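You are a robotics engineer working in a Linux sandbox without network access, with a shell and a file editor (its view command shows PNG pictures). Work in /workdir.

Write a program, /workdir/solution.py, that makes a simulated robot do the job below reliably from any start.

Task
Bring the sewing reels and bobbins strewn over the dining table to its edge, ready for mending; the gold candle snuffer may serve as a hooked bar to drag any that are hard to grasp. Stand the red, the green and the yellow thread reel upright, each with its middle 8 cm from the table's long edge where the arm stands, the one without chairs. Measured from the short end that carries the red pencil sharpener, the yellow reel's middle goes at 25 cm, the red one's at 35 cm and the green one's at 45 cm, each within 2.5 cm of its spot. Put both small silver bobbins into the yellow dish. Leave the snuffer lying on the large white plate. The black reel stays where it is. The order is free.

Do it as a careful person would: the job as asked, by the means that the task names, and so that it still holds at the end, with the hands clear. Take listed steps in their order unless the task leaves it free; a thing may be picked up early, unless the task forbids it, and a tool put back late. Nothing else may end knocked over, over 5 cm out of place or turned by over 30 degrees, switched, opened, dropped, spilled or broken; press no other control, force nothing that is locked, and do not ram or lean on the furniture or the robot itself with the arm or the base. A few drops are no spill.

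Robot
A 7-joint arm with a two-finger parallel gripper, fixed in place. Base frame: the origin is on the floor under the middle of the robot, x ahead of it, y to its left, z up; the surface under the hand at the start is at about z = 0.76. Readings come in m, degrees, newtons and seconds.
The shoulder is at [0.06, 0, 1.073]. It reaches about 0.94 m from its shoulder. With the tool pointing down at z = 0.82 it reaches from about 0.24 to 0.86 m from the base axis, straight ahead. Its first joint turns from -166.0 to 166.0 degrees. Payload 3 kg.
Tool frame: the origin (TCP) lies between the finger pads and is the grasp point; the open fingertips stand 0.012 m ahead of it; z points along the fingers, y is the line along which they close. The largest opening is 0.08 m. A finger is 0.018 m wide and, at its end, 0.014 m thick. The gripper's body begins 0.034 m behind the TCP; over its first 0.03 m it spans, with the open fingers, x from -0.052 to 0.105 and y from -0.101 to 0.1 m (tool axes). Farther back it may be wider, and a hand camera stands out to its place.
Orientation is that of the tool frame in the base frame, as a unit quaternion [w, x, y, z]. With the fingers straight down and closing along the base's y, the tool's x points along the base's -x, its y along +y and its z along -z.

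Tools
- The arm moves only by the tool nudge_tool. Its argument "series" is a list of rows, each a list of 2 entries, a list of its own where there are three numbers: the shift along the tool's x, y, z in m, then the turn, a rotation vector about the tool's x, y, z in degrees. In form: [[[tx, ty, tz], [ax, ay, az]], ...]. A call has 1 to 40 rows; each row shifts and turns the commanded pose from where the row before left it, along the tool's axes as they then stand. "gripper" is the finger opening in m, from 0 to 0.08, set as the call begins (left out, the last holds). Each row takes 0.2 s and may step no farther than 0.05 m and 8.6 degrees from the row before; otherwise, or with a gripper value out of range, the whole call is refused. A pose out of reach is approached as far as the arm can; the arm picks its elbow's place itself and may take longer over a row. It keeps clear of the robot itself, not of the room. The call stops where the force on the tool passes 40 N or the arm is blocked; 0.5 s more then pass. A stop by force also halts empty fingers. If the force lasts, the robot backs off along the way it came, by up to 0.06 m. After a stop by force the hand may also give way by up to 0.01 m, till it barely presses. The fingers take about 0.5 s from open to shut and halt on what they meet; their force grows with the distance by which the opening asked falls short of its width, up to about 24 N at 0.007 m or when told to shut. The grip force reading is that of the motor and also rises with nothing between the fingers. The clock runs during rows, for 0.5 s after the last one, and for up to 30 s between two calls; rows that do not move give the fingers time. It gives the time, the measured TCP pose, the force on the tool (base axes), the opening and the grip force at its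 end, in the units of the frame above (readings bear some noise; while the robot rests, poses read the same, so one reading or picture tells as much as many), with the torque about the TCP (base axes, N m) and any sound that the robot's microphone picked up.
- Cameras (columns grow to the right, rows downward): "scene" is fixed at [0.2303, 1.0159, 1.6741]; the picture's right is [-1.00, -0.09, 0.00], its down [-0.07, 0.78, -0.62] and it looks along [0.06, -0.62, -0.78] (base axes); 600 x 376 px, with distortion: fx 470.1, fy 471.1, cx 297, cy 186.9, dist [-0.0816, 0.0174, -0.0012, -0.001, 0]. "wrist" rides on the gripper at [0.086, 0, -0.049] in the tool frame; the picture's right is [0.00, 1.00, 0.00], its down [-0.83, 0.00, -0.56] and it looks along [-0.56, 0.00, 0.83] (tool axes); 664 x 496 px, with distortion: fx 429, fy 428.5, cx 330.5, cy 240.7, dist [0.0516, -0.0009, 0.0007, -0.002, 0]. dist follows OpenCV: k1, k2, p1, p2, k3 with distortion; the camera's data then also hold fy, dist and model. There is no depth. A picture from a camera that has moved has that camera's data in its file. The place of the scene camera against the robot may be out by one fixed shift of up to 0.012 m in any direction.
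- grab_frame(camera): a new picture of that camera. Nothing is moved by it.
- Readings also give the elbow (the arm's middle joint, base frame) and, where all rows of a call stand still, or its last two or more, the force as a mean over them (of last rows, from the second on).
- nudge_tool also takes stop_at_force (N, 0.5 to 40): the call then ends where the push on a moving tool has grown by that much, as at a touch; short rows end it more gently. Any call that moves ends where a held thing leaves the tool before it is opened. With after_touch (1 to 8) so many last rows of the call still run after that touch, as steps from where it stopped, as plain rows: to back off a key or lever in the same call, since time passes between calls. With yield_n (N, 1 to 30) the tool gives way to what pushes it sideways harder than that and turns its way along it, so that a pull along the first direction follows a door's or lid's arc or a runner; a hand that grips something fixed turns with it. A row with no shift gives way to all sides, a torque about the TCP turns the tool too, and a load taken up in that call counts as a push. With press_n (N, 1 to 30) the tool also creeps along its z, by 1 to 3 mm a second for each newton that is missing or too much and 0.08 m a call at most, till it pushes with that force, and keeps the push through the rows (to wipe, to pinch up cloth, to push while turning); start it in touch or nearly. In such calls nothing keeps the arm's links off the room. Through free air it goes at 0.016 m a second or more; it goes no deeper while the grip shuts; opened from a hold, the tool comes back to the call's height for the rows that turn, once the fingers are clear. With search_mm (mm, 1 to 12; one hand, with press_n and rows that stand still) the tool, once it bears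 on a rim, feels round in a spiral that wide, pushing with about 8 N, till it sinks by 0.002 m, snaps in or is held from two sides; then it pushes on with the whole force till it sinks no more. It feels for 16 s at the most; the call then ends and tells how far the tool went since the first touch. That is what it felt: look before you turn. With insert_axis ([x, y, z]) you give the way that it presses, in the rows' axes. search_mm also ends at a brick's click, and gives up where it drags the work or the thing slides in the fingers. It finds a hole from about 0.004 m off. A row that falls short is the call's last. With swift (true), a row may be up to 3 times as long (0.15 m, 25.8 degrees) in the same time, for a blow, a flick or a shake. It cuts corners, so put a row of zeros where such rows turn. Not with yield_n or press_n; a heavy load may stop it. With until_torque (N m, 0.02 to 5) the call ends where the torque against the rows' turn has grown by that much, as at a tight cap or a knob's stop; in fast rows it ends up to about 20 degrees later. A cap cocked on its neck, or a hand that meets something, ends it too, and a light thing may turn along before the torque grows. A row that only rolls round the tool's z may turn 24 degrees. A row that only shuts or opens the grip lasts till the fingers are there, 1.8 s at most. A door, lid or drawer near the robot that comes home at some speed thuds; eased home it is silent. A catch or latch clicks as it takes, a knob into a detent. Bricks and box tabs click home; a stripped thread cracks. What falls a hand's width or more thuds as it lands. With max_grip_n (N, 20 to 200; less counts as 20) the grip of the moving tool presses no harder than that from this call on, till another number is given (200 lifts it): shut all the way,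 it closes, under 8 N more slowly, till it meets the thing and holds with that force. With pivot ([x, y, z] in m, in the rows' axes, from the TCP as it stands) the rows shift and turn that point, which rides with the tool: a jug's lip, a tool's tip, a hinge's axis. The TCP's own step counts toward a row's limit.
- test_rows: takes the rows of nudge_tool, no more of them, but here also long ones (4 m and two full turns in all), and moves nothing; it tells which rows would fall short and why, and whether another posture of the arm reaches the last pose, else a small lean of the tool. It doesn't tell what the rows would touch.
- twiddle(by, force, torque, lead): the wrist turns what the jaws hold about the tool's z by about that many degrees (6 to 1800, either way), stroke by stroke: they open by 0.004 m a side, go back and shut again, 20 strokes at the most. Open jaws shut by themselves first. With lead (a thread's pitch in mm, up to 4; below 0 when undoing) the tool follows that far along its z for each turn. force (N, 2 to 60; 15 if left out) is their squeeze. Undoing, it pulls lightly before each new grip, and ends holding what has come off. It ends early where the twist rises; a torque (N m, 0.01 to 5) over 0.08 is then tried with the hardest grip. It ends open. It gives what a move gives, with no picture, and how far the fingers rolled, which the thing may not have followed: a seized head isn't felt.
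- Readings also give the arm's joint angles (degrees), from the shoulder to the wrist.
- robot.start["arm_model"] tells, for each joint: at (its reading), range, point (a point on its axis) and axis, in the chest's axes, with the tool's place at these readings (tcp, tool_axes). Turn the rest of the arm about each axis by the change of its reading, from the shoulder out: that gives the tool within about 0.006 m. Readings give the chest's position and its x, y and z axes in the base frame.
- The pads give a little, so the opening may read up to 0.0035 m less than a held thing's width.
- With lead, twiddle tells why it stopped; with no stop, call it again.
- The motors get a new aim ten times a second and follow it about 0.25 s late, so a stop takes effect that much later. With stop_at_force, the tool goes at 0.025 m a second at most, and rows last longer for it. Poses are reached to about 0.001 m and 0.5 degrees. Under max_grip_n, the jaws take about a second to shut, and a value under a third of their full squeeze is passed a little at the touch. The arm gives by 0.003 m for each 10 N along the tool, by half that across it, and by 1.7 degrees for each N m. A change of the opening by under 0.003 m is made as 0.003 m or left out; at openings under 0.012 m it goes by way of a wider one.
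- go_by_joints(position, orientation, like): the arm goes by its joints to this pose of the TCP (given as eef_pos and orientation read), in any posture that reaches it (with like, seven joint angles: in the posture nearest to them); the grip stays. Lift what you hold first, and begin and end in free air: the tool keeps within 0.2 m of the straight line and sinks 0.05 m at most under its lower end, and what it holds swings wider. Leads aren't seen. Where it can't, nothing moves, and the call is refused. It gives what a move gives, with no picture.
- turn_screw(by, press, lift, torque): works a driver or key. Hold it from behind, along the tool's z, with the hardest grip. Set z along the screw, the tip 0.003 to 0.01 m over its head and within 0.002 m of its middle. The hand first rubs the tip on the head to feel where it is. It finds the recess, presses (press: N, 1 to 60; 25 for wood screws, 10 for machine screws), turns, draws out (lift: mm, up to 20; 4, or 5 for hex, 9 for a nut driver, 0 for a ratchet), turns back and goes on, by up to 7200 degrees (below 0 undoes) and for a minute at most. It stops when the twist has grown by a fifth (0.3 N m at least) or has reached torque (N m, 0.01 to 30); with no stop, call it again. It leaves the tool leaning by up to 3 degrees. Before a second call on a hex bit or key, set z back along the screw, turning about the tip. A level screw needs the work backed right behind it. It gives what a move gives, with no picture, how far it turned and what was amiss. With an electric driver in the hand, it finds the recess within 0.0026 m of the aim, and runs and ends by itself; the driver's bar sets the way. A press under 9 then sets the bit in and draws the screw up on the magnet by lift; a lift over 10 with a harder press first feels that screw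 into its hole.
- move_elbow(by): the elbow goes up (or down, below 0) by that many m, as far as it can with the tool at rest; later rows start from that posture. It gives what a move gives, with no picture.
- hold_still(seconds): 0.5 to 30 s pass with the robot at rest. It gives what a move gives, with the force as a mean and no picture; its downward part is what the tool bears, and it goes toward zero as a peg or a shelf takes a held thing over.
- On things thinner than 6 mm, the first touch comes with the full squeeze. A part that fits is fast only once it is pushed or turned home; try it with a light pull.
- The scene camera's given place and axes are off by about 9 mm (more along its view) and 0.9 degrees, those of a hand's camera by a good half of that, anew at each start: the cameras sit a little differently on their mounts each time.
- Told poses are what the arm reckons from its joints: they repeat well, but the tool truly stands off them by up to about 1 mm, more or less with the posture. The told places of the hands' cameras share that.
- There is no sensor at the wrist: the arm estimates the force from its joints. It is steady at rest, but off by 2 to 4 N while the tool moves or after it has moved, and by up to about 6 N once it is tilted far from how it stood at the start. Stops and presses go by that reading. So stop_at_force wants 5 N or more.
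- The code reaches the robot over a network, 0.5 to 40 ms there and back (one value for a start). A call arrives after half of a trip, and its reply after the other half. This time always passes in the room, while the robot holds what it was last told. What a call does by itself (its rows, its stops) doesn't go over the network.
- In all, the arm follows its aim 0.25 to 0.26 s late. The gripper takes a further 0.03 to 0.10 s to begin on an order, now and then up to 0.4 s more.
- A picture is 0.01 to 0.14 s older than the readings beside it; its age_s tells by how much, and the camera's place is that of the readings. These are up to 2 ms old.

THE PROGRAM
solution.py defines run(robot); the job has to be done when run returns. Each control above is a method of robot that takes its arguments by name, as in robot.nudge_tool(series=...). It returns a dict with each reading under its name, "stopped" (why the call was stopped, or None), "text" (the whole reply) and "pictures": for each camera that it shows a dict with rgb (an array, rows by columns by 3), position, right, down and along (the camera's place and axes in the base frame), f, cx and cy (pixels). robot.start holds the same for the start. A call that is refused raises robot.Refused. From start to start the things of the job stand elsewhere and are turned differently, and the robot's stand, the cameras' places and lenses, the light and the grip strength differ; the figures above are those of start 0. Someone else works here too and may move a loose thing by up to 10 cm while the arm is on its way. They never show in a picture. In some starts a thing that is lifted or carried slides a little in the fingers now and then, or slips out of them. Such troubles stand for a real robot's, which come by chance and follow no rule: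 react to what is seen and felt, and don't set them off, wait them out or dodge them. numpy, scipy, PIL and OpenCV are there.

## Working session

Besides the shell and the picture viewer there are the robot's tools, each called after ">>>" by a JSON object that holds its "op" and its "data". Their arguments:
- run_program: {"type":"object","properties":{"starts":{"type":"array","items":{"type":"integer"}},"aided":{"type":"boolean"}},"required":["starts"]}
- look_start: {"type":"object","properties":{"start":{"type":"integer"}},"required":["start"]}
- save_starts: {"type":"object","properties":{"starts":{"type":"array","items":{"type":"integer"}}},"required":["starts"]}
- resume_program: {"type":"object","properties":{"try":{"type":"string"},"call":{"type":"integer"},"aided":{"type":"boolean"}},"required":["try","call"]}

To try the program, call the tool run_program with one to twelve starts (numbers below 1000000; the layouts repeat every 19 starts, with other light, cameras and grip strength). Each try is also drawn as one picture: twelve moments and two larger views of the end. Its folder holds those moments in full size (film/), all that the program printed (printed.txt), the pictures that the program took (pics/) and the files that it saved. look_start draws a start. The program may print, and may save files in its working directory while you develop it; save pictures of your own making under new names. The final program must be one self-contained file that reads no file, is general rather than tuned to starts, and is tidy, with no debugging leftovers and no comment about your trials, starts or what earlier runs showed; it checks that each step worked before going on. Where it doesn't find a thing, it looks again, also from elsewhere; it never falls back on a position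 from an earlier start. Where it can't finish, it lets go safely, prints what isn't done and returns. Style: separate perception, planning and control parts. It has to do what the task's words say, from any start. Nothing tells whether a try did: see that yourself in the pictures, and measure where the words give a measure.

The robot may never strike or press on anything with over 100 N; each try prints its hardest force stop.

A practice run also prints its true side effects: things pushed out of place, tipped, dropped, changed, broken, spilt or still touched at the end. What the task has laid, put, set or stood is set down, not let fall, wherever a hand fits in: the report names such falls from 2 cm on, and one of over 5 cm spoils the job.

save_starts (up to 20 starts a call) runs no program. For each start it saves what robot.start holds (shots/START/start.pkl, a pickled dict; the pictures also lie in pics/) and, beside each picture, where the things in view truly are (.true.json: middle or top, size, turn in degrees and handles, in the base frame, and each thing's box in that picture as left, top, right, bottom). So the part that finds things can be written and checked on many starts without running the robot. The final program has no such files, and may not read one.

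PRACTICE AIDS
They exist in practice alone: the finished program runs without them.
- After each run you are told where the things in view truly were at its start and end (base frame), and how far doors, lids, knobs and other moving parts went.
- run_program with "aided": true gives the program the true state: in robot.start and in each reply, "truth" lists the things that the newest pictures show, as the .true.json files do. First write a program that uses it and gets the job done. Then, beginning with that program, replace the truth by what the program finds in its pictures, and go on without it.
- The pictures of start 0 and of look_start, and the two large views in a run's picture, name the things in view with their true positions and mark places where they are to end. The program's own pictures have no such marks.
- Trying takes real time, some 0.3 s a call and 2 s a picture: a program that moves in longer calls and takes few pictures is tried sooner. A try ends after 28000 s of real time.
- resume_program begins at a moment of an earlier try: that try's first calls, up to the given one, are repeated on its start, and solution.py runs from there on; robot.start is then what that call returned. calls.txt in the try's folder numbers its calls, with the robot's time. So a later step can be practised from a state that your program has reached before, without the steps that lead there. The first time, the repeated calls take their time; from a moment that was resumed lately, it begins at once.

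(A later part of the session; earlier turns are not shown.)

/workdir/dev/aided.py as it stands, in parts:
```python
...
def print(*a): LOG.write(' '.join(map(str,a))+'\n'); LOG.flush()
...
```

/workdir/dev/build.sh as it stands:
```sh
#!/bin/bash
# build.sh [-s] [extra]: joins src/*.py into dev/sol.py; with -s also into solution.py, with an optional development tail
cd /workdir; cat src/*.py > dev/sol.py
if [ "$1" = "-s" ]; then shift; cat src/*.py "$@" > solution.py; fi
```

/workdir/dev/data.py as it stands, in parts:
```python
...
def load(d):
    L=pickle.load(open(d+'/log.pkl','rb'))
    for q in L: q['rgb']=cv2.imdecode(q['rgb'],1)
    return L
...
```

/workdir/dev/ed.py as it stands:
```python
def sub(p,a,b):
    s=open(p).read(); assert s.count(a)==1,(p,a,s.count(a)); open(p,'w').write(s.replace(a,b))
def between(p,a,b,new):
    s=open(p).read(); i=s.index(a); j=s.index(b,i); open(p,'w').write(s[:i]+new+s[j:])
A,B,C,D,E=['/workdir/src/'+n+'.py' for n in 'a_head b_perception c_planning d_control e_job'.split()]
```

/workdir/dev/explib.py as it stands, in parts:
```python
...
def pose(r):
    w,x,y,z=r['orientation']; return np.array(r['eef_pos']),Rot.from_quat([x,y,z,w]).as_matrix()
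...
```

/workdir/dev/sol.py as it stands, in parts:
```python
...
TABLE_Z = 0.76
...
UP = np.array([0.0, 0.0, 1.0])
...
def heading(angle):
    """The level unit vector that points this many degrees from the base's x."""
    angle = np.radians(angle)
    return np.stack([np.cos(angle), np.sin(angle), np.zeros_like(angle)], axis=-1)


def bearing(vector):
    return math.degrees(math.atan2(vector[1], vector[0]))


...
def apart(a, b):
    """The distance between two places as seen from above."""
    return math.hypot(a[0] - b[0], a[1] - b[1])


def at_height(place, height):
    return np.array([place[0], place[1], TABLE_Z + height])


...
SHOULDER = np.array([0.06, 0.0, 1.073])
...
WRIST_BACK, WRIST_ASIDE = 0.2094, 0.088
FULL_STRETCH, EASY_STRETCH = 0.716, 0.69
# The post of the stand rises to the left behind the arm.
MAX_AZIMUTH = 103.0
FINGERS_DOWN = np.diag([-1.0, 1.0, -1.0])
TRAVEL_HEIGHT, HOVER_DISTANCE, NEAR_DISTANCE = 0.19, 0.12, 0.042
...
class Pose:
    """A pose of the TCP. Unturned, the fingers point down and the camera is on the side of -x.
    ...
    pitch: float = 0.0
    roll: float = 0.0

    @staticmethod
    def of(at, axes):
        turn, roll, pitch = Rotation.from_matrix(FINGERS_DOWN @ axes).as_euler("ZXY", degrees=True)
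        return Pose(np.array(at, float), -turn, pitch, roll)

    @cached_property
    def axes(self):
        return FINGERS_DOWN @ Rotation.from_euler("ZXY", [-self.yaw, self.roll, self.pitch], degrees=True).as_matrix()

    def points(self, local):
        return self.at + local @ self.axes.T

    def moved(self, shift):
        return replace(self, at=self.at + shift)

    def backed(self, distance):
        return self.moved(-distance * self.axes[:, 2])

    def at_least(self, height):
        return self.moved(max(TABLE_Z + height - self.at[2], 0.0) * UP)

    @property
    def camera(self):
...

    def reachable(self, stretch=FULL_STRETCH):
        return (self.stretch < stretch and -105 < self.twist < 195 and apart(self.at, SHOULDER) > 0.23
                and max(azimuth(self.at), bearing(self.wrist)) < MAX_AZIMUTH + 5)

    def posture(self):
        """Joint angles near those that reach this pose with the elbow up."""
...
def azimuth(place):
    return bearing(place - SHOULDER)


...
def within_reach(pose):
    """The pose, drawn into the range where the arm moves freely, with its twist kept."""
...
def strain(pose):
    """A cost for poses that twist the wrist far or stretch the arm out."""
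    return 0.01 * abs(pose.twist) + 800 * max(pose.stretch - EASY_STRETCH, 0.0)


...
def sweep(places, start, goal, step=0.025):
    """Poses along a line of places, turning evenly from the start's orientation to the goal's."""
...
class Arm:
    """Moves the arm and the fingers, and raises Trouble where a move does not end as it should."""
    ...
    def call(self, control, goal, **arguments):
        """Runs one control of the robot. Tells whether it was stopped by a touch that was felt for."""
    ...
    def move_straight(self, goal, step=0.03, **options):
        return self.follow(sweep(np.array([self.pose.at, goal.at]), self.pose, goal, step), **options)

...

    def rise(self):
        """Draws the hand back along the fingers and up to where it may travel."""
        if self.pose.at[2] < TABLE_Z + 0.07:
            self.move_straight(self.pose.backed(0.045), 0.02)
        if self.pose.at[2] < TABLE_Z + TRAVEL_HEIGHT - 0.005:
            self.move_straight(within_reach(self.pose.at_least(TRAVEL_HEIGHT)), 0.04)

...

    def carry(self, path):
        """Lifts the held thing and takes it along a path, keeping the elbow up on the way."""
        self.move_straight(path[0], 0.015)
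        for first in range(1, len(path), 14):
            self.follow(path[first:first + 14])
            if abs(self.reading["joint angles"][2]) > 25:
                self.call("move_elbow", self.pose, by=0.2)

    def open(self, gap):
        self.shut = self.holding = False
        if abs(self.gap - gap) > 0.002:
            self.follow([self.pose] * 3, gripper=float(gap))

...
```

```bash
cd /workdir && python3 - <<'EOF'
import pickle,sys,re,glob; sys.path.insert(0,'dev')
from sol import *
s=pickle.load(open('shots/0/start.pkl','rb')); print(str(s['arm_model'])[:1300])
R=[]
for f in glob.glob('runs/0[12]*/dbg.txt'):
    for l in open(f):
        m=re.search(r'(plan_\w+) .*?Pose\(\[(.*?)\] yaw(\S+) tw\S+ p(\S+) r(\S+)',l)
        if m:
            p=Pose(np.array(m[2].split(),float),float(m[3]),float(m[4]),float(m[5])); R.append((m[1],f[5:16],np.round(p.posture())))
for k in (0,1,3,5,6):
    R.sort(key=lambda r:r[2][k]); print('j',k+1,[(r[0][5:],r[1][-2:],int(r[2][k])) for r in R[:5]+R[-5:]])
print(np.round(Pose(np.array([0.1116, 0.4028, 0.8377]),240,33,3).posture()))
EOF
```

```text
{'at': [41.29, -13.94, 1.92, 132.35, 0.49, 61.58, 43.02], 'range': [[-164.0, 164.0], [-99.0, 99.0], [-164.0, 164.0], [6.0, 174.0], [-164.0, 164.0], [-33.0, 179.0], [-209.0, 119.0]], 'point': [[0.06, 0.0, 0.0], [0.06, 0.0, 0.0], [0.0028, -0.0502, 0.3067], [0.0611, 0.0046, 0.3266], [0.3367, 0.2618, 0.2164], [0.3367, 0.2618, 0.2164], [0.4012, 0.3217, 0.1094]], 'axis': [[0.0, 0.0, 1.0], [-0.6598, 0.7514, 0.0], [-0.1811, -0.159, 0.9705], [-0.6839, 0.7296, -0.0081], [0.6443, 0.5987, -0.4759], [-0.6809, 0.7324, -0.0005], [0.0003, -0.0004, -1.0]], 'slides': [False, False, False, False, False, False, False], 'tcp': [0.4013, 0.3217, 0.0094], 'tool_axes': [[-1.0, 0.0018, -0.0003], [0.0018, 1.0, -0.0004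], [0.0003, -0.0004, -1.0]]}
j 1 [('spool_grasp', '21', -37), ('reel_stand', '21', -29), ('reel_stand', '29', -24), ('reel_stand', '21', -20), ('spool_grasp', '29', -13), ('snuffer_rest', '9/', 95), ('snuffer_rest', '9/', 95), ('snuffer_rest', '9/', 95), ('snuffer_rest', '9/', 95), ('snuffer_rest', '16', 97)]
j 2 [('snuffer_rest', '28', 8), ('snuffer_rest', '9/', 8), ('spool_grasp', '54', 9), ('snuffer_rest', '9/', 9), ('snuffer_rest', '9/', 9), ('snuffer_grasp', '9/', 71), ('snuffer_grasp', '9/', 72), ('snuffer_grasp', '16', 76), ('snuffer_grasp', '16', 77), ('snuffer_grasp', '54', 77)]
j 4 [('snuffer_grasp', '16', 42), ('snuffer_grasp', '54', 43), ('snuffer_grasp', '16', 44), ('snuffer_grasp', '9/', 55), ('snuffer_grasp', '28', 56), ('snuffer_rest', '9/', 166), ('snuffer_rest', '9/', 166), ('snuffer_rest', '9/', 178), ('snuffer_rest', '9/', 178), ('snuffer_rest', '28', 179)]
j 6 [('snuffer_rest', '9/', -56), ('snuffer_rest', '9/', -56), ('snuffer_rest', '28', -56), ('snuffer_rest', '2/', -11), ('snuffer_grasp', '23', -8), ('righting', '15', 99), ('righting', '15', 99), ('righting', '15', 100), ('righting', '6/', 102), ('righting', '6/', 105)]
j 7 [('snuffer_grasp', '2/', -193), ('snuffer_rest', '2/', -187), ('snuffer_grasp', '23', -182), ('spool_grasp', '7/', -180), ('snuffer_rest', '9/', -162), ('spool_grasp', '6/', 83), ('spool_grasp', '6/', 83), ('snuffer_grasp', '54', 95), ('snuffer_grasp', '16', 95), ('snuffer_rest', '29', 98)]
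[  85.   14.    0.  168.    0.  -34. -157.]
```

```bash
cd /workdir && grep -rl "test_rows" runs/*/calls.txt dev/*.py | head -3; grep -rh -i -m3 "fall short\|falls short\|would" runs/00[2345]*/printed.txt | head -8 | cut -c1-300; grep -n "220.5" runs/020_start28/calls.txt
```

```text
runs/003_start0/calls.txt
{'stopped': None, 'text': 'would fall short: row 1 (row 1: the arm is stretched; short by 0.298 m and 0.0 degrees; no clear posture reaches the last pose from here)', 'would fall short': 'row 1 (row 1: the arm is stretched; short by 0.298 m and 0.0 degrees; no clear posture reaches the last pose fro
158:158 220.5 s nudge_tool
```

```bash
cd /workdir && cat > /tmp/e.py <<'EOF'
import sys; sys.path.insert(0,'dev')
from ed import *
sub(C,'''FULL_STRETCH, EASY_STRETCH = 0.716, 0.69
''','''FULL_STRETCH, EASY_STRETCH = 0.716, 0.69
ELBOW_STOP, WRIST_STOP = 174.0, -33.0
''')
sub(C,'''    def reachable(self, stretch=FULL_STRETCH):
        return (self.stretch < stretch and -105 < self.twist < 195 and apart(self.at, SHOULDER) > 0.23
                and max(azimuth(self.at), bearing(self.wrist)) < MAX_AZIMUTH + 5)
''','''    @cached_property
    def leeway(self):
        """How much farther the elbow and the wrist could fold."""
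        joints = self.posture()
        return min(ELBOW_STOP - joints[3], joints[5] - WRIST_STOP)

    def reachable(self, stretch=FULL_STRETCH):
        return (self.stretch < stretch and -105 < self.twist < 195 and apart(self.at, SHOULDER) > 0.23
                and max(azimuth(self.at), bearing(self.wrist)) < MAX_AZIMUTH + 5 and self.leeway > 3)
''')
sub(C,'''    """A cost for poses that twist the wrist far or stretch the arm out."""
    return 0.01 * abs(pose.twist) + 800 * max(pose.stretch - EASY_STRETCH, 0.0)
''','''    """A cost for poses that twist the wrist far, stretch the arm out or fold it up."""
    return 0.01 * abs(pose.twist) + 800 * max(pose.stretch - EASY_STRETCH, 0.0) + 0.5 * max(15 - pose.leeway, 0.0)
''')
between(D,"    def rise(self):","    def carry(",'''    def swing(self, goal):
        """Goes by the joints to a pose in free air, with the elbow up."""
        x, y, z, w = Rotation.from_matrix(goal.axes).as_quat().tolist()
        self.call("go_by_joints", goal, position=goal.at.tolist(), orientation=[w, x, y, z],
                  like=[float(angle) for angle in goal.posture()])

    def rise(self):
        """Draws the hand back along the fingers and up to where it may travel; by the joints if need be."""
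        with suppress(Trouble):
            if self.pose.at[2] < TABLE_Z + 0.07:
                self.move_straight(self.pose.backed(0.045), 0.02)
        try:
            if self.pose.at[2] < TABLE_Z + TRAVEL_HEIGHT - 0.005:
                self.move_straight(within_reach(self.pose.at_least(TRAVEL_HEIGHT)), 0.04)
        except Trouble:
            self.swing(within_reach(Pose(self.pose.at, self.pose.yaw).at_least(TRAVEL_HEIGHT + 0.05)))

    def travel(self, goal):
        """Takes the empty hand to a pose, by a way above all that stands on the table."""
        self.rise()
        above = goal if goal.at[2] > TABLE_Z + TRAVEL_HEIGHT - 0.001 else within_reach(goal.at_least(TRAVEL_HEIGHT))
        self.swing(above)
        if above is not goal:
            self.move_straight(goal)

''')
EOF
python3 /tmp/e.py; dev/build.sh; python3 - <<'EOF'
import sys; sys.path.insert(0,'/workdir/dev')
from sol import *
for r in (.23,.25,.28,.3,.33):
    print(r,[ (np.round(Pose(np.array([.06+r,0,.76+h]),0).posture())[[3,5]].tolist()) for h in (.0165,.07,.137,.19,.3)])
EOF
python3 dev/truth.py | head -19; ls dev
```

```text
0.23 [[182.0, -9.0], [186.0, 11.0], [186.0, 38.0], [182.0, 54.0], [169.0, 76.0]]
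0.25 [[179.0, -6.0], [182.0, 11.0], [182.0, 35.0], [179.0, 50.0], [167.0, 72.0]]
0.28 [[174.0, -3.0], [177.0, 12.0], [177.0, 32.0], [174.0, 46.0], [163.0, 68.0]]
0.3 [[171.0, -1.0], [174.0, 13.0], [174.0, 31.0], [171.0, 44.0], [161.0, 66.0]]
0.33 [[166.0, 2.0], [168.0, 14.0], [168.0, 30.0], [166.0, 42.0], [156.0, 63.0]]
0 sh(0.62 -0.41) reel(0.53 0.19)(0.48 0.11)(0.62 0.16) bobb(0.73 0.18)(0.18 0.09) swee(0.65 0.06) side(0.95 0.11) cand(0.59 0.36) r bell 0.678 mid 0.772 handle 0.846 ang 172
1 sh(0.57 -0.40) reel(0.56 0.24)(0.36 0.19)(0.76 0.07) bobb(0.73 0.02)(0.26 0.20) swee(0.68 0.19) side(1.01 0.11) cand(0.56 0.42) r bell 0.728 mid 0.822 handle 0.897 ang 173
2 sh(0.58 -0.38) reel(0.50 0.03)(0.57 0.07)(0.57 0.14) bobb(0.56 0.20)(0.21 0.02) swee(0.66 0.20) side(0.98 0.15) cand(0.56 0.46) r bell 0.747 mid 0.840 handle 0.913 ang 168
3 sh(0.60 -0.40) reel(0.33 0.16)(0.46 0.14)(0.54 0.17)(0.08 0.16) bobb(0.90 0.17)(0.23 0.17) swee(0.63 0.11) side(1.12 0.15) cand(0.57 0.41) r bell 0.906 mid 0.811 handle 0.736 ang 2
4 sh(0.64 -0.33) reel(0.63 0.21)(0.69 0.19)(0.47 0.16) bobb(0.74 0.05)(0.38 0.03) swee(0.59 0.06) side(1.12 0.11) cand(0.57 0.48) r bell 0.711 mid 0.805 handle 0.880 ang 177
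5 sh(0.57 -0.44) reel(0.41 0.05)(0.57 0.09)(0.47 0.26) bobb(0.52 0.16)(0.21 0.18) swee(0.71 0.07) side(1.00 0.13) cand(0.55 0.45) r bell 0.988 mid 0.893 handle 0.818 ang 6
6 sh(0.55 -0.36) reel(0.47 0.16)(0.66 0.24)(0.57 0.13) bobb(0.71 0.15)(0.40 0.14) swee(0.62 0.06) side(0.94 0.16) cand(0.59 0.41) r bell 0.673 mid 0.767 handle 0.842 ang 172
7 sh(0.62 -0.39) reel(0.47 0.25)(0.51 0.06)(0.58 0.06) bobb(0.78 0.15)(0.37 0.20) swee(0.74 0.08) side(0.96 0.11) cand(0.58 0.29) r bell 0.584 mid 0.675 handle 0.747 ang 164
8 sh(0.59 -0.36) reel(0.65 0.23)(0.43 0.05)(0.73 0.08) bobb(0.80 0.02)(0.40 0.22) swee(0.48 0.19) side(0.97 0.10) cand(0.56 0.44) r bell 0.706 mid 0.800 handle 0.875 ang 178
9 sh(0.86 -0.25) reel(0.54 0.05)(0.70 0.23)(0.53 0.19) bobb(0.59 0.15)(0.28 0.14) swee(0.67 0.08) side(0.94 0.15) cand(0.49 0.55) r bell 0.944 mid 0.882 handle 0.837 ang 51
10 sh(0.48 -0.32) reel(0.41 0.13)(0.70 0.21)(0.78 0.04)(0.08 0.16) bobb(0.79 0.24)(0.30 0.19) swee(0.57 0.15) side(1.13 0.11) cand(0.53 0.53) r bell 0.781 mid 0.844 handle 0.897 ang 134
11 sh(0.60 -0.37) reel(0.33 0.04)(0.38 0.13)(0.49 0.14)(0.08 0.15) bobb(0.70 0.20)(0.15 0.07) swee(0.62 0.10) side(1.02 0.15) cand(0.57 0.40) r bell 0.867 mid 0.772 handle 0.697 ang 2
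12 sh(0.60 -0.38) reel(0.50 0.12)(0.66 0.23)(0.59 0.20) bobb(0.94 0.12)(0.36 0.21) swee(0.76 0.20) side(1.11 0.17) cand(0.57 0.35) r bell 0.635 mid 0.730 handle 0.805 ang 179
13 sh(0.56 -0.39) reel(0.20 0.09)(0.62 0.16)(0.60 0.05) bobb(0.59 0.23)(0.18 0.22) swee(0.71 0.10) side(1.05 0.12) cand(0.57 0.45) r bell 0.930 mid 0.836 handle 0.761 ang 4
14 sh(0.63 -0.34) reel(0.65 0.17)(0.50 0.14)(0.59 0.25) bobb(0.70 0.25)(0.40 0.23) swee(0.63 0.05) side(0.91 0.11) cand(0.59 0.50) r bell 0.940 mid 0.845 handle 0.770 ang 2
15 sh(0.54 -0.41) reel(0.38 0.14)(0.35 0.24)(0.68 0.26)(0.08 0.16) bobb(0.63 0.12)(0.15 0.18) swee(0.54 0.09) side(0.94 0.13) cand(0.57 0.41) r bell 0.914 mid 0.819 handle 0.744 ang 2
16 sh(0.53 -0.26) reel(0.28 0.12)(0.63 0.05)(0.67 0.16) bobb(0.64 0.25)(0.20 0.20) swee(0.71 0.08) side(0.96 0.14) cand(0.61 0.59) r bell 0.867 mid 0.858 handle 0.859 ang 88
17 sh(0.56 -0.38) reel(0.47 0.03)(0.36 0.21)(0.61 0.17) bobb(0.86 0.13)(0.30 0.19) swee(0.58 0.05) side(1.14 0.14) cand(0.56 0.50) r bell 0.969 mid 0.874 handle 0.799 ang 4
18 sh(0.59 -0.36) reel(0.56 0.22)(0.34 0.14)(0.51 0.18)(0.08 0.16) bobb(0.75 0.25)(0.44 0.13) swee(0.74 0.09) side(1.04 0.16) cand(0.56 0.42) r bell 0.878 mid 0.784 handle 0.710 ang 7
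aided.py
build.sh
cam.py
crop_snuf.py
data.py
drop.py
ed.py
explib.py
finals.py
good_020.py
m.png
mkdrop.sh
mont.py
rep.py
scene_0.png
scene_18.png
scene_9.png
show.sh
shows.sh
sol.py
sol_old.py
stats.py
t_cal.py
t_col.py
t_detect.py
t_over.py
t_prof.py
t_relief.py
t_roll.py
t_round.py
t_side.py
t_sn2.py
t_sn3.py
t_sn4.py
t_snuf.py
t_snuf_old.py
t_table.py
tail.py
truth.py
wrist_0.png
wrist_12.png
wrist_18.png
wrist_6.png
```

```bash
cd /workdir && cat > /tmp/probe.py <<'EOF'


def run(robot):
    arm = Arm(robot)
    def show(tag): print(tag, np.round(arm.reading['joint angles']).astype(int).tolist(), 'elbow z %.2f' % arm.reading['elbow'][2])
    for r, tw in ((0.28, 0), (0.25, 0), (0.25, 90), (0.22, -60)):
        p = Pose(at_height(SHOULDER + r * heading(40), 0.05), 40 + tw)
        try:
            arm.swing(Pose(at_height(SHOULDER + 0.36 * heading(40), 0.25), 40))
            arm.travel(p.backed(0.09)); show('r%.2f hover' % r)
            arm.move_straight(p); show('  down')
            arm.move_straight(p.moved(0.04 * UP))
            far = Pose(at_height(SHOULDER + 0.5 * heading(10), 0.09), 10)
            arm.carry([arm.pose] + sweep(np.array([arm.pose.at, far.at]), arm.pose, far)); show('  far')
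            arm.carry([arm.pose] + sweep(np.array([arm.pose.at, p.moved(0.04 * UP).at]), arm.pose, p)); show('  back')
        except Trouble as t:
            show('  TROUBLE ' + str(t)[:150])
        arm.rise()
EOF
dev/build.sh -s /tmp/probe.py
```

```text
(no output)
```

>>> {"op": "run_program", "data": {"starts": [0], "aided": true}}

```text
start 0: the program ran to its end; ended at 14 s after 12 calls; force stops 0; side effects: none; picture: runs/021_start0/film.png
truly, at the start (base frame, m): reel of thread middle [0.504, 0.412, 0.78], turned -41.0 degrees; front of the dining table top [0.136, 0.631, 0.76], turned -38.0 degrees; reel of thread middle [0.485, 0.322, 0.78], turned -52.0 degrees; reel of thread middle [0.415, 0.448, 0.78], turned -74.0 degrees; bobbin middle [0.336, 0.534, 0.766], turned -49.0 degrees; sweet dish middle [0.326, 0.382, 0.778], turned 125.0 degrees; bobbin middle [0.713, 0.118, 0.766], turned -166.0 degrees; candle snuffer middle [0.56, 0.588, 0.774], turned -138.0 degrees; side plate middle [0.118, 0.616, 0.77], turned -157.0 degrees; sponge middle [0.649, 0.506, 0.776]; long lighter middle [0.531, 0.647, 0.77], turned 52.0 degrees; long lighter button middle [0.52, 0.634, 0.784], slid to -0.0 (shut 0.0, open 0.005)
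truly, at the end (base frame, m): reel of thread middle [0.504, 0.412, 0.78], turned -41.0 degrees; front of the dining table top [0.136, 0.631, 0.76], turned -38.0 degrees; reel of thread middle [0.485, 0.322, 0.78], turned -52.0 degrees; reel of thread middle [0.415, 0.448, 0.78], turned -74.0 degrees; bobbin middle [0.336, 0.534, 0.766], turned -49.0 degrees; sweet dish middle [0.326, 0.382, 0.778], turned 125.0 degrees; bobbin middle [0.713, 0.118, 0.766], turned -166.0 degrees; candle snuffer middle [0.56, 0.588, 0.774], turned -138.0 degrees; side plate middle [0.118, 0.616, 0.77], turned -157.0 degrees
truly, parts that move: long lighter button slides from 0 (shut) to 5 (open) mm: -0 at the start, -0 to -0 on the way, -0 at the end
r0.28 hover [0, -41, 54, 174, 49, 45, -32] elbow z 1.34
  TROUBLE the arm fell short of its goal [0, -40, 54, 174, 49, 44, -32] elbow z 1.34
  TROUBLE a move was refused: it found no way there; nothing moved [40, -29, 0, 157, 0, 52, 0] elbow z 1.39
  TROUBLE the arm fell short of its goal [90, -80, -62, 174, -61, 82, -46] elbow z 1.17
  TROUBLE a move was refused: it found no way there; nothing moved [40, -29, 0, 157, 0, 52, 0] elbow z 1.39
```

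```bash
cd /workdir && ls && wc -l src/* && cat dev/build.sh
```

```text
dev
pics
runs
shots
solution.py
src
start0
  107 src/a_head.py
  717 src/b_perception.py
  373 src/c_planning.py
  125 src/d_control.py
  320 src/e_job.py
 1642 total
#!/bin/bash
# build.sh [-s] [extra]: joins src/*.py into dev/sol.py; with -s also into solution.py, with an optional development tail
cd /workdir; cat src/*.py > dev/sol.py
if [ "$1" = "-s" ]; then shift; cat src/*.py "$@" > solution.py; fi
```

```bash
cd /workdir && cat src/a_head.py src/c_planning.py
```

```text
"""Lay out the sewing things at the edge of the dining table.

Perception finds the table and the things in the hand camera's pictures, planning chooses
views, grasps and ways, control moves the arm, and the job ties these together.
Lengths are in m, angles in degrees, places in the base frame.
"""
import math
from contextlib import suppress
from dataclasses import dataclass, replace
from functools import cached_property, partial
from itertools import product

import cv2
import numpy as np
from scipy.optimize import least_squares
from scipy.spatial.transform import Rotation

# The job: each reel's distance from the sharpener's end and from the long edge.
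SPOTS = {"yellow": 0.25, "red": 0.35, "green": 0.45}
SPOT_INSET = 0.08
SPOT_TOLERANCE = 0.015
SPOOLS = (*SPOTS, "bobbin")
KINDS = (*SPOOLS, "dish", "plate", "snuffer")
NAMES = {kind: f"{kind} reel" if kind in SPOTS else kind for kind in KINDS}

# The things. Heights count from the table top.
TABLE_Z = 0.76
# The table's edges are rounded, so in pictures they seem to lie this far inside it.
EDGE_ROUNDING = 0.004
DISH_RADIUS, DISH_HEIGHT, DISH_FLOOR = 0.0392, 0.036, 0.004
PLATE_RADIUS, PLATE_HEIGHT = 0.099, 0.02
VESSELS = {"dish": (DISH_RADIUS, DISH_HEIGHT), "plate": (PLATE_RADIUS, PLATE_HEIGHT)}
HANDLE_RADIUS, ROD_RADIUS, BELL_RADIUS = 0.0075, 0.00175, 0.014
# The snuffer's stations count from its middle towards the bell.
HANDLE_END, ROD_START, ROD_BEND, ROD_END, BELL_AT = -0.109, -0.029, 0.047, 0.081, 0.093
NECK_RISE = 0.01
ROD_RISE = ([ROD_START, ROD_BEND, ROD_END], [0.0003, 0.002, 0.002 + NECK_RISE])


@dataclass(frozen=True)
class Spool:
    """The shape of a reel or a bobbin: two flanges and a barrel."""
    radius: float
    length: float
    barrel: float
    flange: float


REEL = Spool(0.013, 0.040, 0.0115, 0.003)
BOBBIN = Spool(0.0105, 0.012, 0.004, 0.001)

# The hand, in tool axes.
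FINGER_TIP, FINGER_WIDTH, FINGER_THICKNESS, BODY_FRONT = 0.0125, 0.018, 0.014, -0.034
MAX_GAP = 0.08
CAMERA_AT, CAMERA_ALONG = np.array([0.086, 0.0, -0.049]), np.array([-0.562, 0.0, 0.827])

UP = np.array([0.0, 0.0, 1.0])


class Trouble(Exception):
    """A step has not gone as planned."""


class NotFound(Trouble):
    """A thing is not to be seen from anywhere."""


def shape_of(kind):
    return BOBBIN if kind == "bobbin" else REEL


def heading(angle):
    """The level unit vector that points this many degrees from the base's x."""
    angle = np.radians(angle)
    return np.stack([np.cos(angle), np.sin(angle), np.zeros_like(angle)], axis=-1)


def bearing(vector):
    return math.degrees(math.atan2(vector[1], vector[0]))


def wrap(angle, lowest=-180.0):
    return (angle - lowest) % 360.0 + lowest


def unit(vector):
    return vector / np.maximum(np.linalg.norm(vector, axis=-1, keepdims=True), 1e-9)


def apart(a, b):
    """The distance between two places as seen from above."""
    return math.hypot(a[0] - b[0], a[1] - b[1])


def at_height(place, height):
    return np.array([place[0], place[1], TABLE_Z + height])


def disc_points(radius):
    return np.vstack([np.zeros(3), radius * heading(np.arange(0.0, 360.0, 30.0))])


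def square_grid(reach, step):
    ticks = np.arange(-math.ceil(reach / step), math.ceil(reach / step) + 1) * step
    return np.stack(np.meshgrid(ticks, ticks), axis=-1).reshape(-1, 2)



# ======================================================================================
# Planning
# ======================================================================================

# The arm: its two long links, the bends of their joints' zeros, and the wrist's offset from the TCP.
SHOULDER = np.array([0.06, 0.0, 1.073])
UPPER_ARM, FOREARM, SHOULDER_ZERO, ELBOW_ZERO = 0.3266, 0.3928, 14.6, 26.8
WRIST_BACK, WRIST_ASIDE = 0.2094, 0.088
FULL_STRETCH, EASY_STRETCH = 0.716, 0.69
ELBOW_STOP, WRIST_STOP = 174.0, -33.0
# The post of the stand rises to the left behind the arm.
MAX_AZIMUTH = 103.0
FINGERS_DOWN = np.diag([-1.0, 1.0, -1.0])

TRAVEL_HEIGHT, HOVER_DISTANCE, NEAR_DISTANCE = 0.19, 0.12, 0.042
CARRY_CLEARANCE, BOBBIN_CLEARANCE = 0.028, 0.016
# A lying reel is taken at the first pitch and set down at the second; it settles upright from there.
TIPPED_PITCH, RIGHTED_PITCH, RIGHTING_OFFSET = -20.0, 56.0, 0.011

# Points on the front and the back of the gripper's body, in tool axes.
BODY = np.array([(x, y, BODY_FRONT) for x in np.linspace(-0.052, 0.105, 12) for y in np.linspace(-0.101, 0.101, 15)
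                 if x < 0.036 or abs(y) < 0.03]
                + [(-0.052, y, z) for z in np.linspace(-0.05, -0.23, 10) for y in np.linspace(-0.101, 0.101, 15)
                   if z > -0.12 or abs(y) < 0.05])


@dataclass(frozen=True)
class Pose:
    """A pose of the TCP. Unturned, the fingers point down and the camera is on the side of -x.

    A pitch above 0 raises the camera's side.
    """
    at: np.ndarray
    yaw: float
    pitch: float = 0.0
    roll: float = 0.0

    @staticmethod
    def of(at, axes):
        turn, roll, pitch = Rotation.from_matrix(FINGERS_DOWN @ axes).as_euler("ZXY", degrees=True)
        return Pose(np.array(at, float), -turn, pitch, roll)

    @cached_property
    def axes(self):
        return FINGERS_DOWN @ Rotation.from_euler("ZXY", [-self.yaw, self.roll, self.pitch], degrees=True).as_matrix()

    def points(self, local):
        return self.at + local @ self.axes.T

    def moved(self, shift):
        return replace(self, at=self.at + shift)

    def backed(self, distance):
        return self.moved(-distance * self.axes[:, 2])

    def at_least(self, height):
        return self.moved(max(TABLE_Z + height - self.at[2], 0.0) * UP)

    @property
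    def camera(self):
        return self.points(CAMERA_AT)

    @property
    def twist(self):
        """How far the hand is turned against the arm."""
        return wrap(self.yaw - azimuth(self.at), -135.0)

    @cached_property
    def wrist(self):
        """The wrist's place from the shoulder."""
        fingers = self.axes[:, 2]
        flange = self.at - WRIST_BACK * fingers - SHOULDER
        return flange - WRIST_ASIDE * unit(flange - (flange @ fingers) * fingers)

    @property
    def stretch(self):
        return float(np.linalg.norm(self.wrist))

    @cached_property
    def leeway(self):
        """How much farther the elbow and the wrist could fold."""
        joints = self.posture()
        return min(ELBOW_STOP - joints[3], joints[5] - WRIST_STOP)

    def reachable(self, stretch=FULL_STRETCH):
        return (self.stretch < stretch and -105 < self.twist < 195 and apart(self.at, SHOULDER) > 0.23
                and max(azimuth(self.at), bearing(self.wrist)) < MAX_AZIMUTH + 5 and self.leeway > 3)

    def posture(self):
        """Joint angles near those that reach this pose with the elbow up."""
        span = min(self.stretch, UPPER_ARM + FOREARM - 1e-4)
        bend = math.acos((span ** 2 - UPPER_ARM ** 2 - FOREARM ** 2) / (2 * UPPER_ARM * FOREARM))
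        rise = math.acos((span ** 2 + UPPER_ARM ** 2 - FOREARM ** 2) / (2 * UPPER_ARM * span))
        shoulder = math.degrees(math.acos(self.wrist[2] / self.stretch) - rise) - SHOULDER_ZERO
        elbow, swing, fingers = math.degrees(bend) + ELBOW_ZERO, bearing(self.wrist), self.axes[:, 2]
        lean = math.degrees(math.atan2(fingers @ heading(swing), -fingers[2]))
        return [swing, shoulder, 0.0, elbow, 0.0, 180.0 - lean - shoulder - elbow, -self.twist]


@dataclass(frozen=True)
class Grasp:
    """A pose for the hand, the opening on the way there, and the thing's width between the fingers."""
    pose: Pose
    gap: float
    width: float
    underside: np.ndarray
    station: float = 0.0
    clearance: float = CARRY_CLEARANCE


def azimuth(place):
    return bearing(place - SHOULDER)


def cheapest(options, wanted):
    """The choice with the least cost among (cost, choice) pairs."""
    best = min(options, key=lambda option: option[0], default=None)
    if best is None:
        raise Trouble(f"there is no {wanted} within reach")
    return best[1]


def within_reach(pose):
    """The pose, drawn into the range where the arm moves freely, with its twist kept."""
    swing, radius = min(azimuth(pose.at), MAX_AZIMUTH), max(apart(pose.at, SHOULDER), 0.25)
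    while True:
        at = np.array([*(SHOULDER + radius * heading(swing))[:2], pose.at[2]])
        drawn = replace(pose, at=at, yaw=swing + np.clip(pose.twist, -100.0, 190.0))
        if drawn.stretch < EASY_STRETCH + 0.015 or radius < 0.3:
            return drawn
        radius -= 0.005


def view_pose(place, twist, distance, pitch=0.0):
    """A pose from which the hand camera looks at a place on the table."""
    pose = Pose(at_height(place, 0.015), azimuth(place) + twist, pitch)
    return within_reach(pose.moved(-pose.axes @ (CAMERA_AT + distance * CAMERA_ALONG)).at_least(TRAVEL_HEIGHT))


def survey_poses(edge):
    """Views of the table in front of the arm from many sides, from the left to the right and back."""
    stations = [(0.0, 0.16, 20), (0.25, 0.15, -50), (0.52, 0.15, -20), (0.3, 0.45, 0), (-0.1, 0.45, 0),
                (-0.25, 0.16, 50), (-0.45, 0.42, 0), (-0.6, 0.15, 10),
                (-0.35, 0.12, 130), (0.0, 0.12, 160), (0.3, 0.14, 110), (0.1, 0.2, -90)]
    return [view_pose(edge.place(along, inward), twist, 0.4) for along, inward, twist in stations]


def search_poses(table, last_place):
    """Views round the place where a thing was last, then of all of the table that is in reach."""
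    poses = [view_pose(last_place, twist, 0.38, pitch) for twist, pitch in ((0, 20), (70, 0), (-70, 0), (160, 0))]
    grid = [table.place(along, inward) for along in np.arange(0.1, 1.5, 0.25) for inward in (0.12, 0.42)]
    grid = sorted((place for place in grid if apart(place, SHOULDER) < 1.0), key=lambda place: apart(place, last_place))
    return poses + [view_pose(place, twist, 0.36) for twist in (-30, 60) for place in grid]


def neck_poses(snuffer):
    """Views across the snuffer's neck, from the side and from above."""
    bend = snuffer_axis(snuffer, [ROD_BEND])[0]
    twist = wrap(2 * (snuffer[2] + 90 - azimuth(bend))) / 2
    return [view_pose(bend, twist, 0.3, pitch) for pitch in (-15, 30)]


def finger_points(gap, margin=0.0):
    """Points on the outer ends of both fingers, with a margin round them, in tool axes."""
    half, outer = FINGER_WIDTH / 2 + margin, FINGER_THICKNESS + margin
    return np.array([(x, side * (gap / 2 + y), z) for side in (-1, 1) for x in (-half, 0.0, half)
                     for y, z in ((0.0, FINGER_TIP), (outer / 2, FINGER_TIP), (outer, FINGER_TIP), (outer + 0.015, -0.02))])


def crowding(pose, gap, ground):
    """A cost for how far the hand would touch, or come near, what stands round it."""
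    def overlap(local):
        return np.maximum(ground.depth_of(pose.points(local)), 0.0)

    body = overlap(BODY + [0.0, 0.0, 0.004])
    return (2000 * overlap(finger_points(gap, 0.002)).max() + 2000 * overlap(finger_points(gap, 0.012)).mean()
            + 300 * body.max() + 3000 * body.mean())


def strain(pose):
    """A cost for poses that twist the wrist far, stretch the arm out or fold it up."""
    return 0.01 * abs(pose.twist) + 800 * max(pose.stretch - EASY_STRETCH, 0.0) + 0.5 * max(15 - pose.leeway, 0.0)


def repetition(pose, tried):
    """A cost for grasping much as in the poses that were tried in vain."""
    return 20 * sum(apart(pose.at, other.at) < 0.012 and abs(wrap(pose.yaw - other.yaw)) < 35 for other in tried)


def spool_grasp(thing, yaw, gap, offset):
    """The grasp of a reel or bobbin, `offset` towards the camera's side from its middle."""
    shape = shape_of(thing.kind)
    if shape is BOBBIN:
        pose = Pose(at_height(thing.place, FINGER_TIP + 0.004), yaw)
    elif thing.lying is None:
        pose = Pose(at_height(thing.place, 0.028), yaw)
    else:
        pose, offset = Pose(at_height(thing.place, 0.0165), yaw, TIPPED_PITCH), RIGHTING_OFFSET
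    pose = pose.moved(-offset * heading(yaw))
    underside = np.vstack([middle + disc_points(radius + 0.008) for middle, radius, _ in thing.cylinders()])
    return Grasp(pose, gap, 2 * shape.radius, (underside - pose.at) @ pose.axes,
                 clearance=BOBBIN_CLEARANCE if shape is BOBBIN else CARRY_CLEARANCE)


def plan_spool_grasp(thing, ground, offset, tried):
    """The freest grasp of a reel or bobbin; `tried` holds poses that were tried in vain."""
    if thing.lying is None:
        turns = [(0, azimuth(thing.place) + twist) for twist in range(-100, 191, 10)]
    elif thing.kind in SPOTS:
        turns = [(0, thing.lying), (12, thing.lying + 180)]
    else:
        turns = [(0, thing.lying + turn) for turn in (0, 90, 180, 270)]
    options = []
    for (cost, yaw), room in product(turns, (0.026, 0.012)):
        grasp = spool_grasp(thing, yaw, 2 * shape_of(thing.kind).radius + room, offset)
        if grasp.pose.reachable():
            options.append((cost + crowding(grasp.pose, grasp.gap, ground) + strain(grasp.pose) - 200 * grasp.gap
                            + 3 * ground.hides(thing.place, grasp.pose.backed(NEAR_DISTANCE).camera)
                            + repetition(grasp.pose, tried), grasp))
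    return cheapest(options, f"grasp of the {NAMES[thing.kind]}")


def plan_reel_stand(grasp, spot, ground):
    """The pose that sets a reel, held upright, down on its spot or as near to it as there is room."""
    options = []
    for shift in square_grid(0.008, 0.008) @ np.eye(2, 3):
        place = spot + shift
        if ground.depth_of(place + disc_points(REEL.radius + 0.002) + 0.008 * UP).max() < 0:
            for twist in range(-100, 191, 10):
                pose = Pose(at_height(place, grasp.pose.at[2] - TABLE_Z), azimuth(place) + twist)
                if pose.reachable():
                    options.append((crowding(pose, grasp.width + 0.016, ground) + strain(pose)
                                    + 1500 * np.linalg.norm(shift), pose))
    return cheapest(options, "free spot for the reel")


def free_places(table, near, spots):
    """Places along the table's edge, off the reels' spots, each with a cost for the way there."""
    places = [table.place(along, inward) for along in np.arange(0.12, 1.2, 0.03) for inward in np.arange(0.06, 0.28, 0.03)]
    return [(10 * apart(place, near) + 3 * sum(apart(place, spot) < 0.045 for spot in spots), place) for place in places]


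def plan_parking(grasp, ground, spots):
    """The pose that sets a held thing down as it was taken, with room round it and off the reels' spots."""
    height = grasp.pose.at[2] - grasp.pose.points(grasp.underside)[:, 2].min()
    options = []
    for (cost, place), twist in product(free_places(ground.table, grasp.pose.at, spots), range(-60, 121, 30)):
        pose = replace(grasp.pose, at=at_height(place, height), yaw=azimuth(place) + twist)
        footprint = pose.points(grasp.underside)
        if (pose.reachable(EASY_STRETCH - 0.03) and ground.is_bare(footprint)
                and min(np.linalg.norm(footprint - spot, axis=1).min() for spot in spots) > 0.025):
            cramped = sum(not ground.is_bare(footprint[:, None] + disc_points(room)) for room in (0.012, 0.03))
            options.append((cost + 5 * cramped + strain(pose) + crowding(pose, grasp.gap, ground), pose))
    return cheapest(options, "free place")


def plan_righting(grasp, ground, spots):
    """The pose that sets a reel, taken lying, down on one end."""
    tilt = math.radians(90 - (RIGHTED_PITCH - TIPPED_PITCH))
    height = (REEL.length / 2 + RIGHTING_OFFSET) * math.cos(tilt) + (REEL.radius + 0.0035) * math.sin(tilt)
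    options = []
    for cost, place in free_places(ground.table, grasp.pose.at, spots):
        if ground.is_bare(place + np.vstack([disc_points(0.015), disc_points(0.03)])):
            for twist in (-30, 0, 30):
                pose = Pose(at_height(place, height), azimuth(place) + twist, RIGHTED_PITCH)
                if pose.reachable(EASY_STRETCH - 0.03):
                    options.append((cost + crowding(pose, grasp.gap, ground) + strain(pose), pose))
    return cheapest(options, "room to right the reel")


def plan_dish_drop(side, contents, dish, ground):
    """The pose that sets a bobbin down in the dish, to one side and away from what is in it.

    The fingers stay high enough in the bowl to open without wedging in it.
    """
    options = []
    for twist in range(-100, 191, 10):
        yaw = azimuth(dish.place) + twist
        pose = Pose(at_height(dish.place + side * 0.0075 * heading(yaw), 0.024 + FINGER_TIP), yaw)
        if pose.reachable():
            options.append((1500 * side * heading(yaw) @ contents + crowding(pose, 0.025, ground) + strain(pose), pose))
    return cheapest(options, "way into the dish")


def snuffer_frame(snuffer):
    """The origin and axes of a snuffer pose, with x along the handle towards the bell."""
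    turn = Rotation.from_euler("ZY", [math.radians(snuffer[2]), -math.atan(snuffer[4])])
    return at_height(snuffer, HANDLE_RADIUS + snuffer[3]), turn.as_matrix()


def plan_snuffer_grasp(snuffer, ground, tried):
    """The best grasp across the snuffer's handle or rod; the hand leans where it has to reach far."""
    outline = np.linspace(HANDLE_END - 0.008, BELL_AT + 0.022, 24)
    outline = snuffer_axis(snuffer, outline) - np.interp(outline, *ROD_RISE, left=0.0)[:, None] * UP - HANDLE_RADIUS * UP
    underside = np.vstack([outline + side * 0.015 * heading(snuffer[2] + 90) for side in (-1, 0, 1)])
    options = []
    for flip, pitch, roll in product((0, 180), range(-15, 41, 5), range(-27, 28, 3)):
        turned = Pose(np.zeros(3), snuffer[2] + flip, pitch, roll)
        fingers = turned.axes[:, 2]
        for station in (-0.104, -0.095, -0.085, -0.07, -0.055, -0.04, -0.01, 0.005, 0.02, 0.035, 0.055, 0.064):
            width = 2 * (HANDLE_RADIUS if station < ROD_START else ROD_RADIUS)
            gap, point = width + 0.016, snuffer_axis(snuffer, [station])[0]
            support = TABLE_Z + max(snuffer[3] + snuffer[4] * station, 0.0)
            tips = np.array([(x, y, FINGER_TIP) for x in (-0.009, 0.009) for y in (-gap / 2 - 0.014, gap / 2 + 0.014)])
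            short = (support + 0.0015 - turned.points(tips)[:, 2].min() - point[2]) / -fingers[2]
            pose = turned.moved(point - short * fingers)
            overlap = FINGER_TIP - short + 0.009 * abs(math.tan(math.radians(pitch)))
            if (overlap > 0.004 and pose.reachable() and pose.backed(HOVER_DISTANCE).reachable()
                    and pose.points(BODY)[:, 2].min() > TABLE_Z + 0.006):
                cost = (10 * (station < -0.075) + 100 * abs(station + 0.03) + 4 * (width < 0.01)
                        + 0.3 * abs(pitch) + 0.6 * abs(roll) + strain(pose) + repetition(pose, tried))
                options.append((cost, Grasp(pose, gap, width, (underside - pose.at) @ pose.axes, station)))
    options = sorted(options, key=lambda option: option[0])[:600]
    return cheapest(((cost + crowding(grasp.pose, grasp.gap, ground), grasp) for cost, grasp in options),
                    "grasp of the snuffer")


def plan_snuffer_rest(grasp, snuffer, plate, ground):
    """The pose that lays the held snuffer down with its bell in the plate and its handle on the rim."""
    origin, axes = snuffer_frame(snuffer)
    options = []
    for angle in range(0, 360, 10):
        new_origin, new_axes = snuffer_frame([*(plate.place - 0.025 * heading(angle))[:2], angle, 0.0154, -0.061])
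        turn = new_axes @ axes.T
        pose = Pose.of(new_origin + turn @ (grasp.pose.at - origin), turn @ grasp.pose.axes)
        if pose.reachable():
            in_the_way = max(ground.depth_of(pose.points(grasp.underside)).max(), 0.0)
            options.append((0.03 * abs(pose.twist - grasp.pose.twist) + 0.3 * max(bearing(pose.wrist) - 95, 0.0)
                            + strain(pose) + 1000 * in_the_way + crowding(pose, grasp.gap, ground), pose))
    return cheapest(options, "way onto the plate")


def plan_snuffer_roll(snuffer, roll, ground):
    """The two ends of a stroke of the shut fingertips that rolls the snuffer upright; None without room for it."""
    stroke = -2 * HANDLE_RADIUS * math.radians(np.clip(roll, -150, 150)) * heading(snuffer[2] + 90)
    lane = snuffer_axis(snuffer, np.arange(HANDLE_END, BELL_AT + 0.02, 0.008))
    propped = lane[0, 2] > TABLE_Z + 2 * HANDLE_RADIUS
    if propped or not ground.is_bare(lane[:, None] + np.linspace(0.0, 0.03, 6)[:, None] * unit(stroke)):
        return None
    touch = snuffer_axis(snuffer, [-0.085])[0] - stroke / 4 + (HANDLE_RADIUS + FINGER_TIP) * UP
    poses = [Pose(touch, snuffer[2] + flip) for flip in (0, 180)]
    pose = min((pose for pose in poses if pose.reachable(EASY_STRETCH)), key=strain, default=None)
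    return pose and (pose, pose.moved(stroke))


def sweep(places, start, goal, step=0.025):
    """Poses along a line of places, turning evenly from the start's orientation to the goal's."""
    lengths = np.concatenate([[0.0], np.cumsum(np.linalg.norm(np.diff(places, axis=0), axis=1) + 1e-6)])
    first, last = (np.array([pose.twist + azimuth(pose.at), pose.pitch, pose.roll]) for pose in (start, goal))
    count = math.ceil(max(lengths[-1] / step, np.abs(last - first).sum() / 7))
    return [Pose(np.array([np.interp(part * lengths[-1], lengths, axis) for axis in np.transpose(places)]),
                 *(first + part * (last - first))) for part in np.arange(1, count + 1) / count]


def plan_carry(start, goal, grasp, ground):
    """The way for a held thing, over the table and clear of what stands on it, to above its goal."""
    across = unit(np.cross(UP, goal.at - start.at))
    load = np.vstack([grasp.underside, finger_points(grasp.width, 0.008), BODY + [0.0, 0.0, -0.015]])
    options = []
    for aside in np.arange(-0.2, 0.21, 0.05):
        places = np.array([start.at, (start.at + goal.at) / 2 + aside * across, goal.at])
        places[:, 2] = start.at[2]
        path = sweep(places, start, goal, 0.01)
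        rise = max(max(ground.depth_of(pose.points(load)).max() for pose in path) + grasp.clearance,
                   goal.at[2] + 0.015 - start.at[2], 0.0)
        places += min(rise, 0.12) * UP
        path = sweep(places, start, goal)
        overhang = max(0.06 - ground.table.coordinates(places[1])[1], 0.0)
        if all(pose.reachable(FULL_STRETCH + 0.002) for pose in path):
            options.append((rise + 0.08 * abs(aside) + overhang, [replace(start, at=places[0])] + path))
    return cheapest(options, "way to carry it")
```

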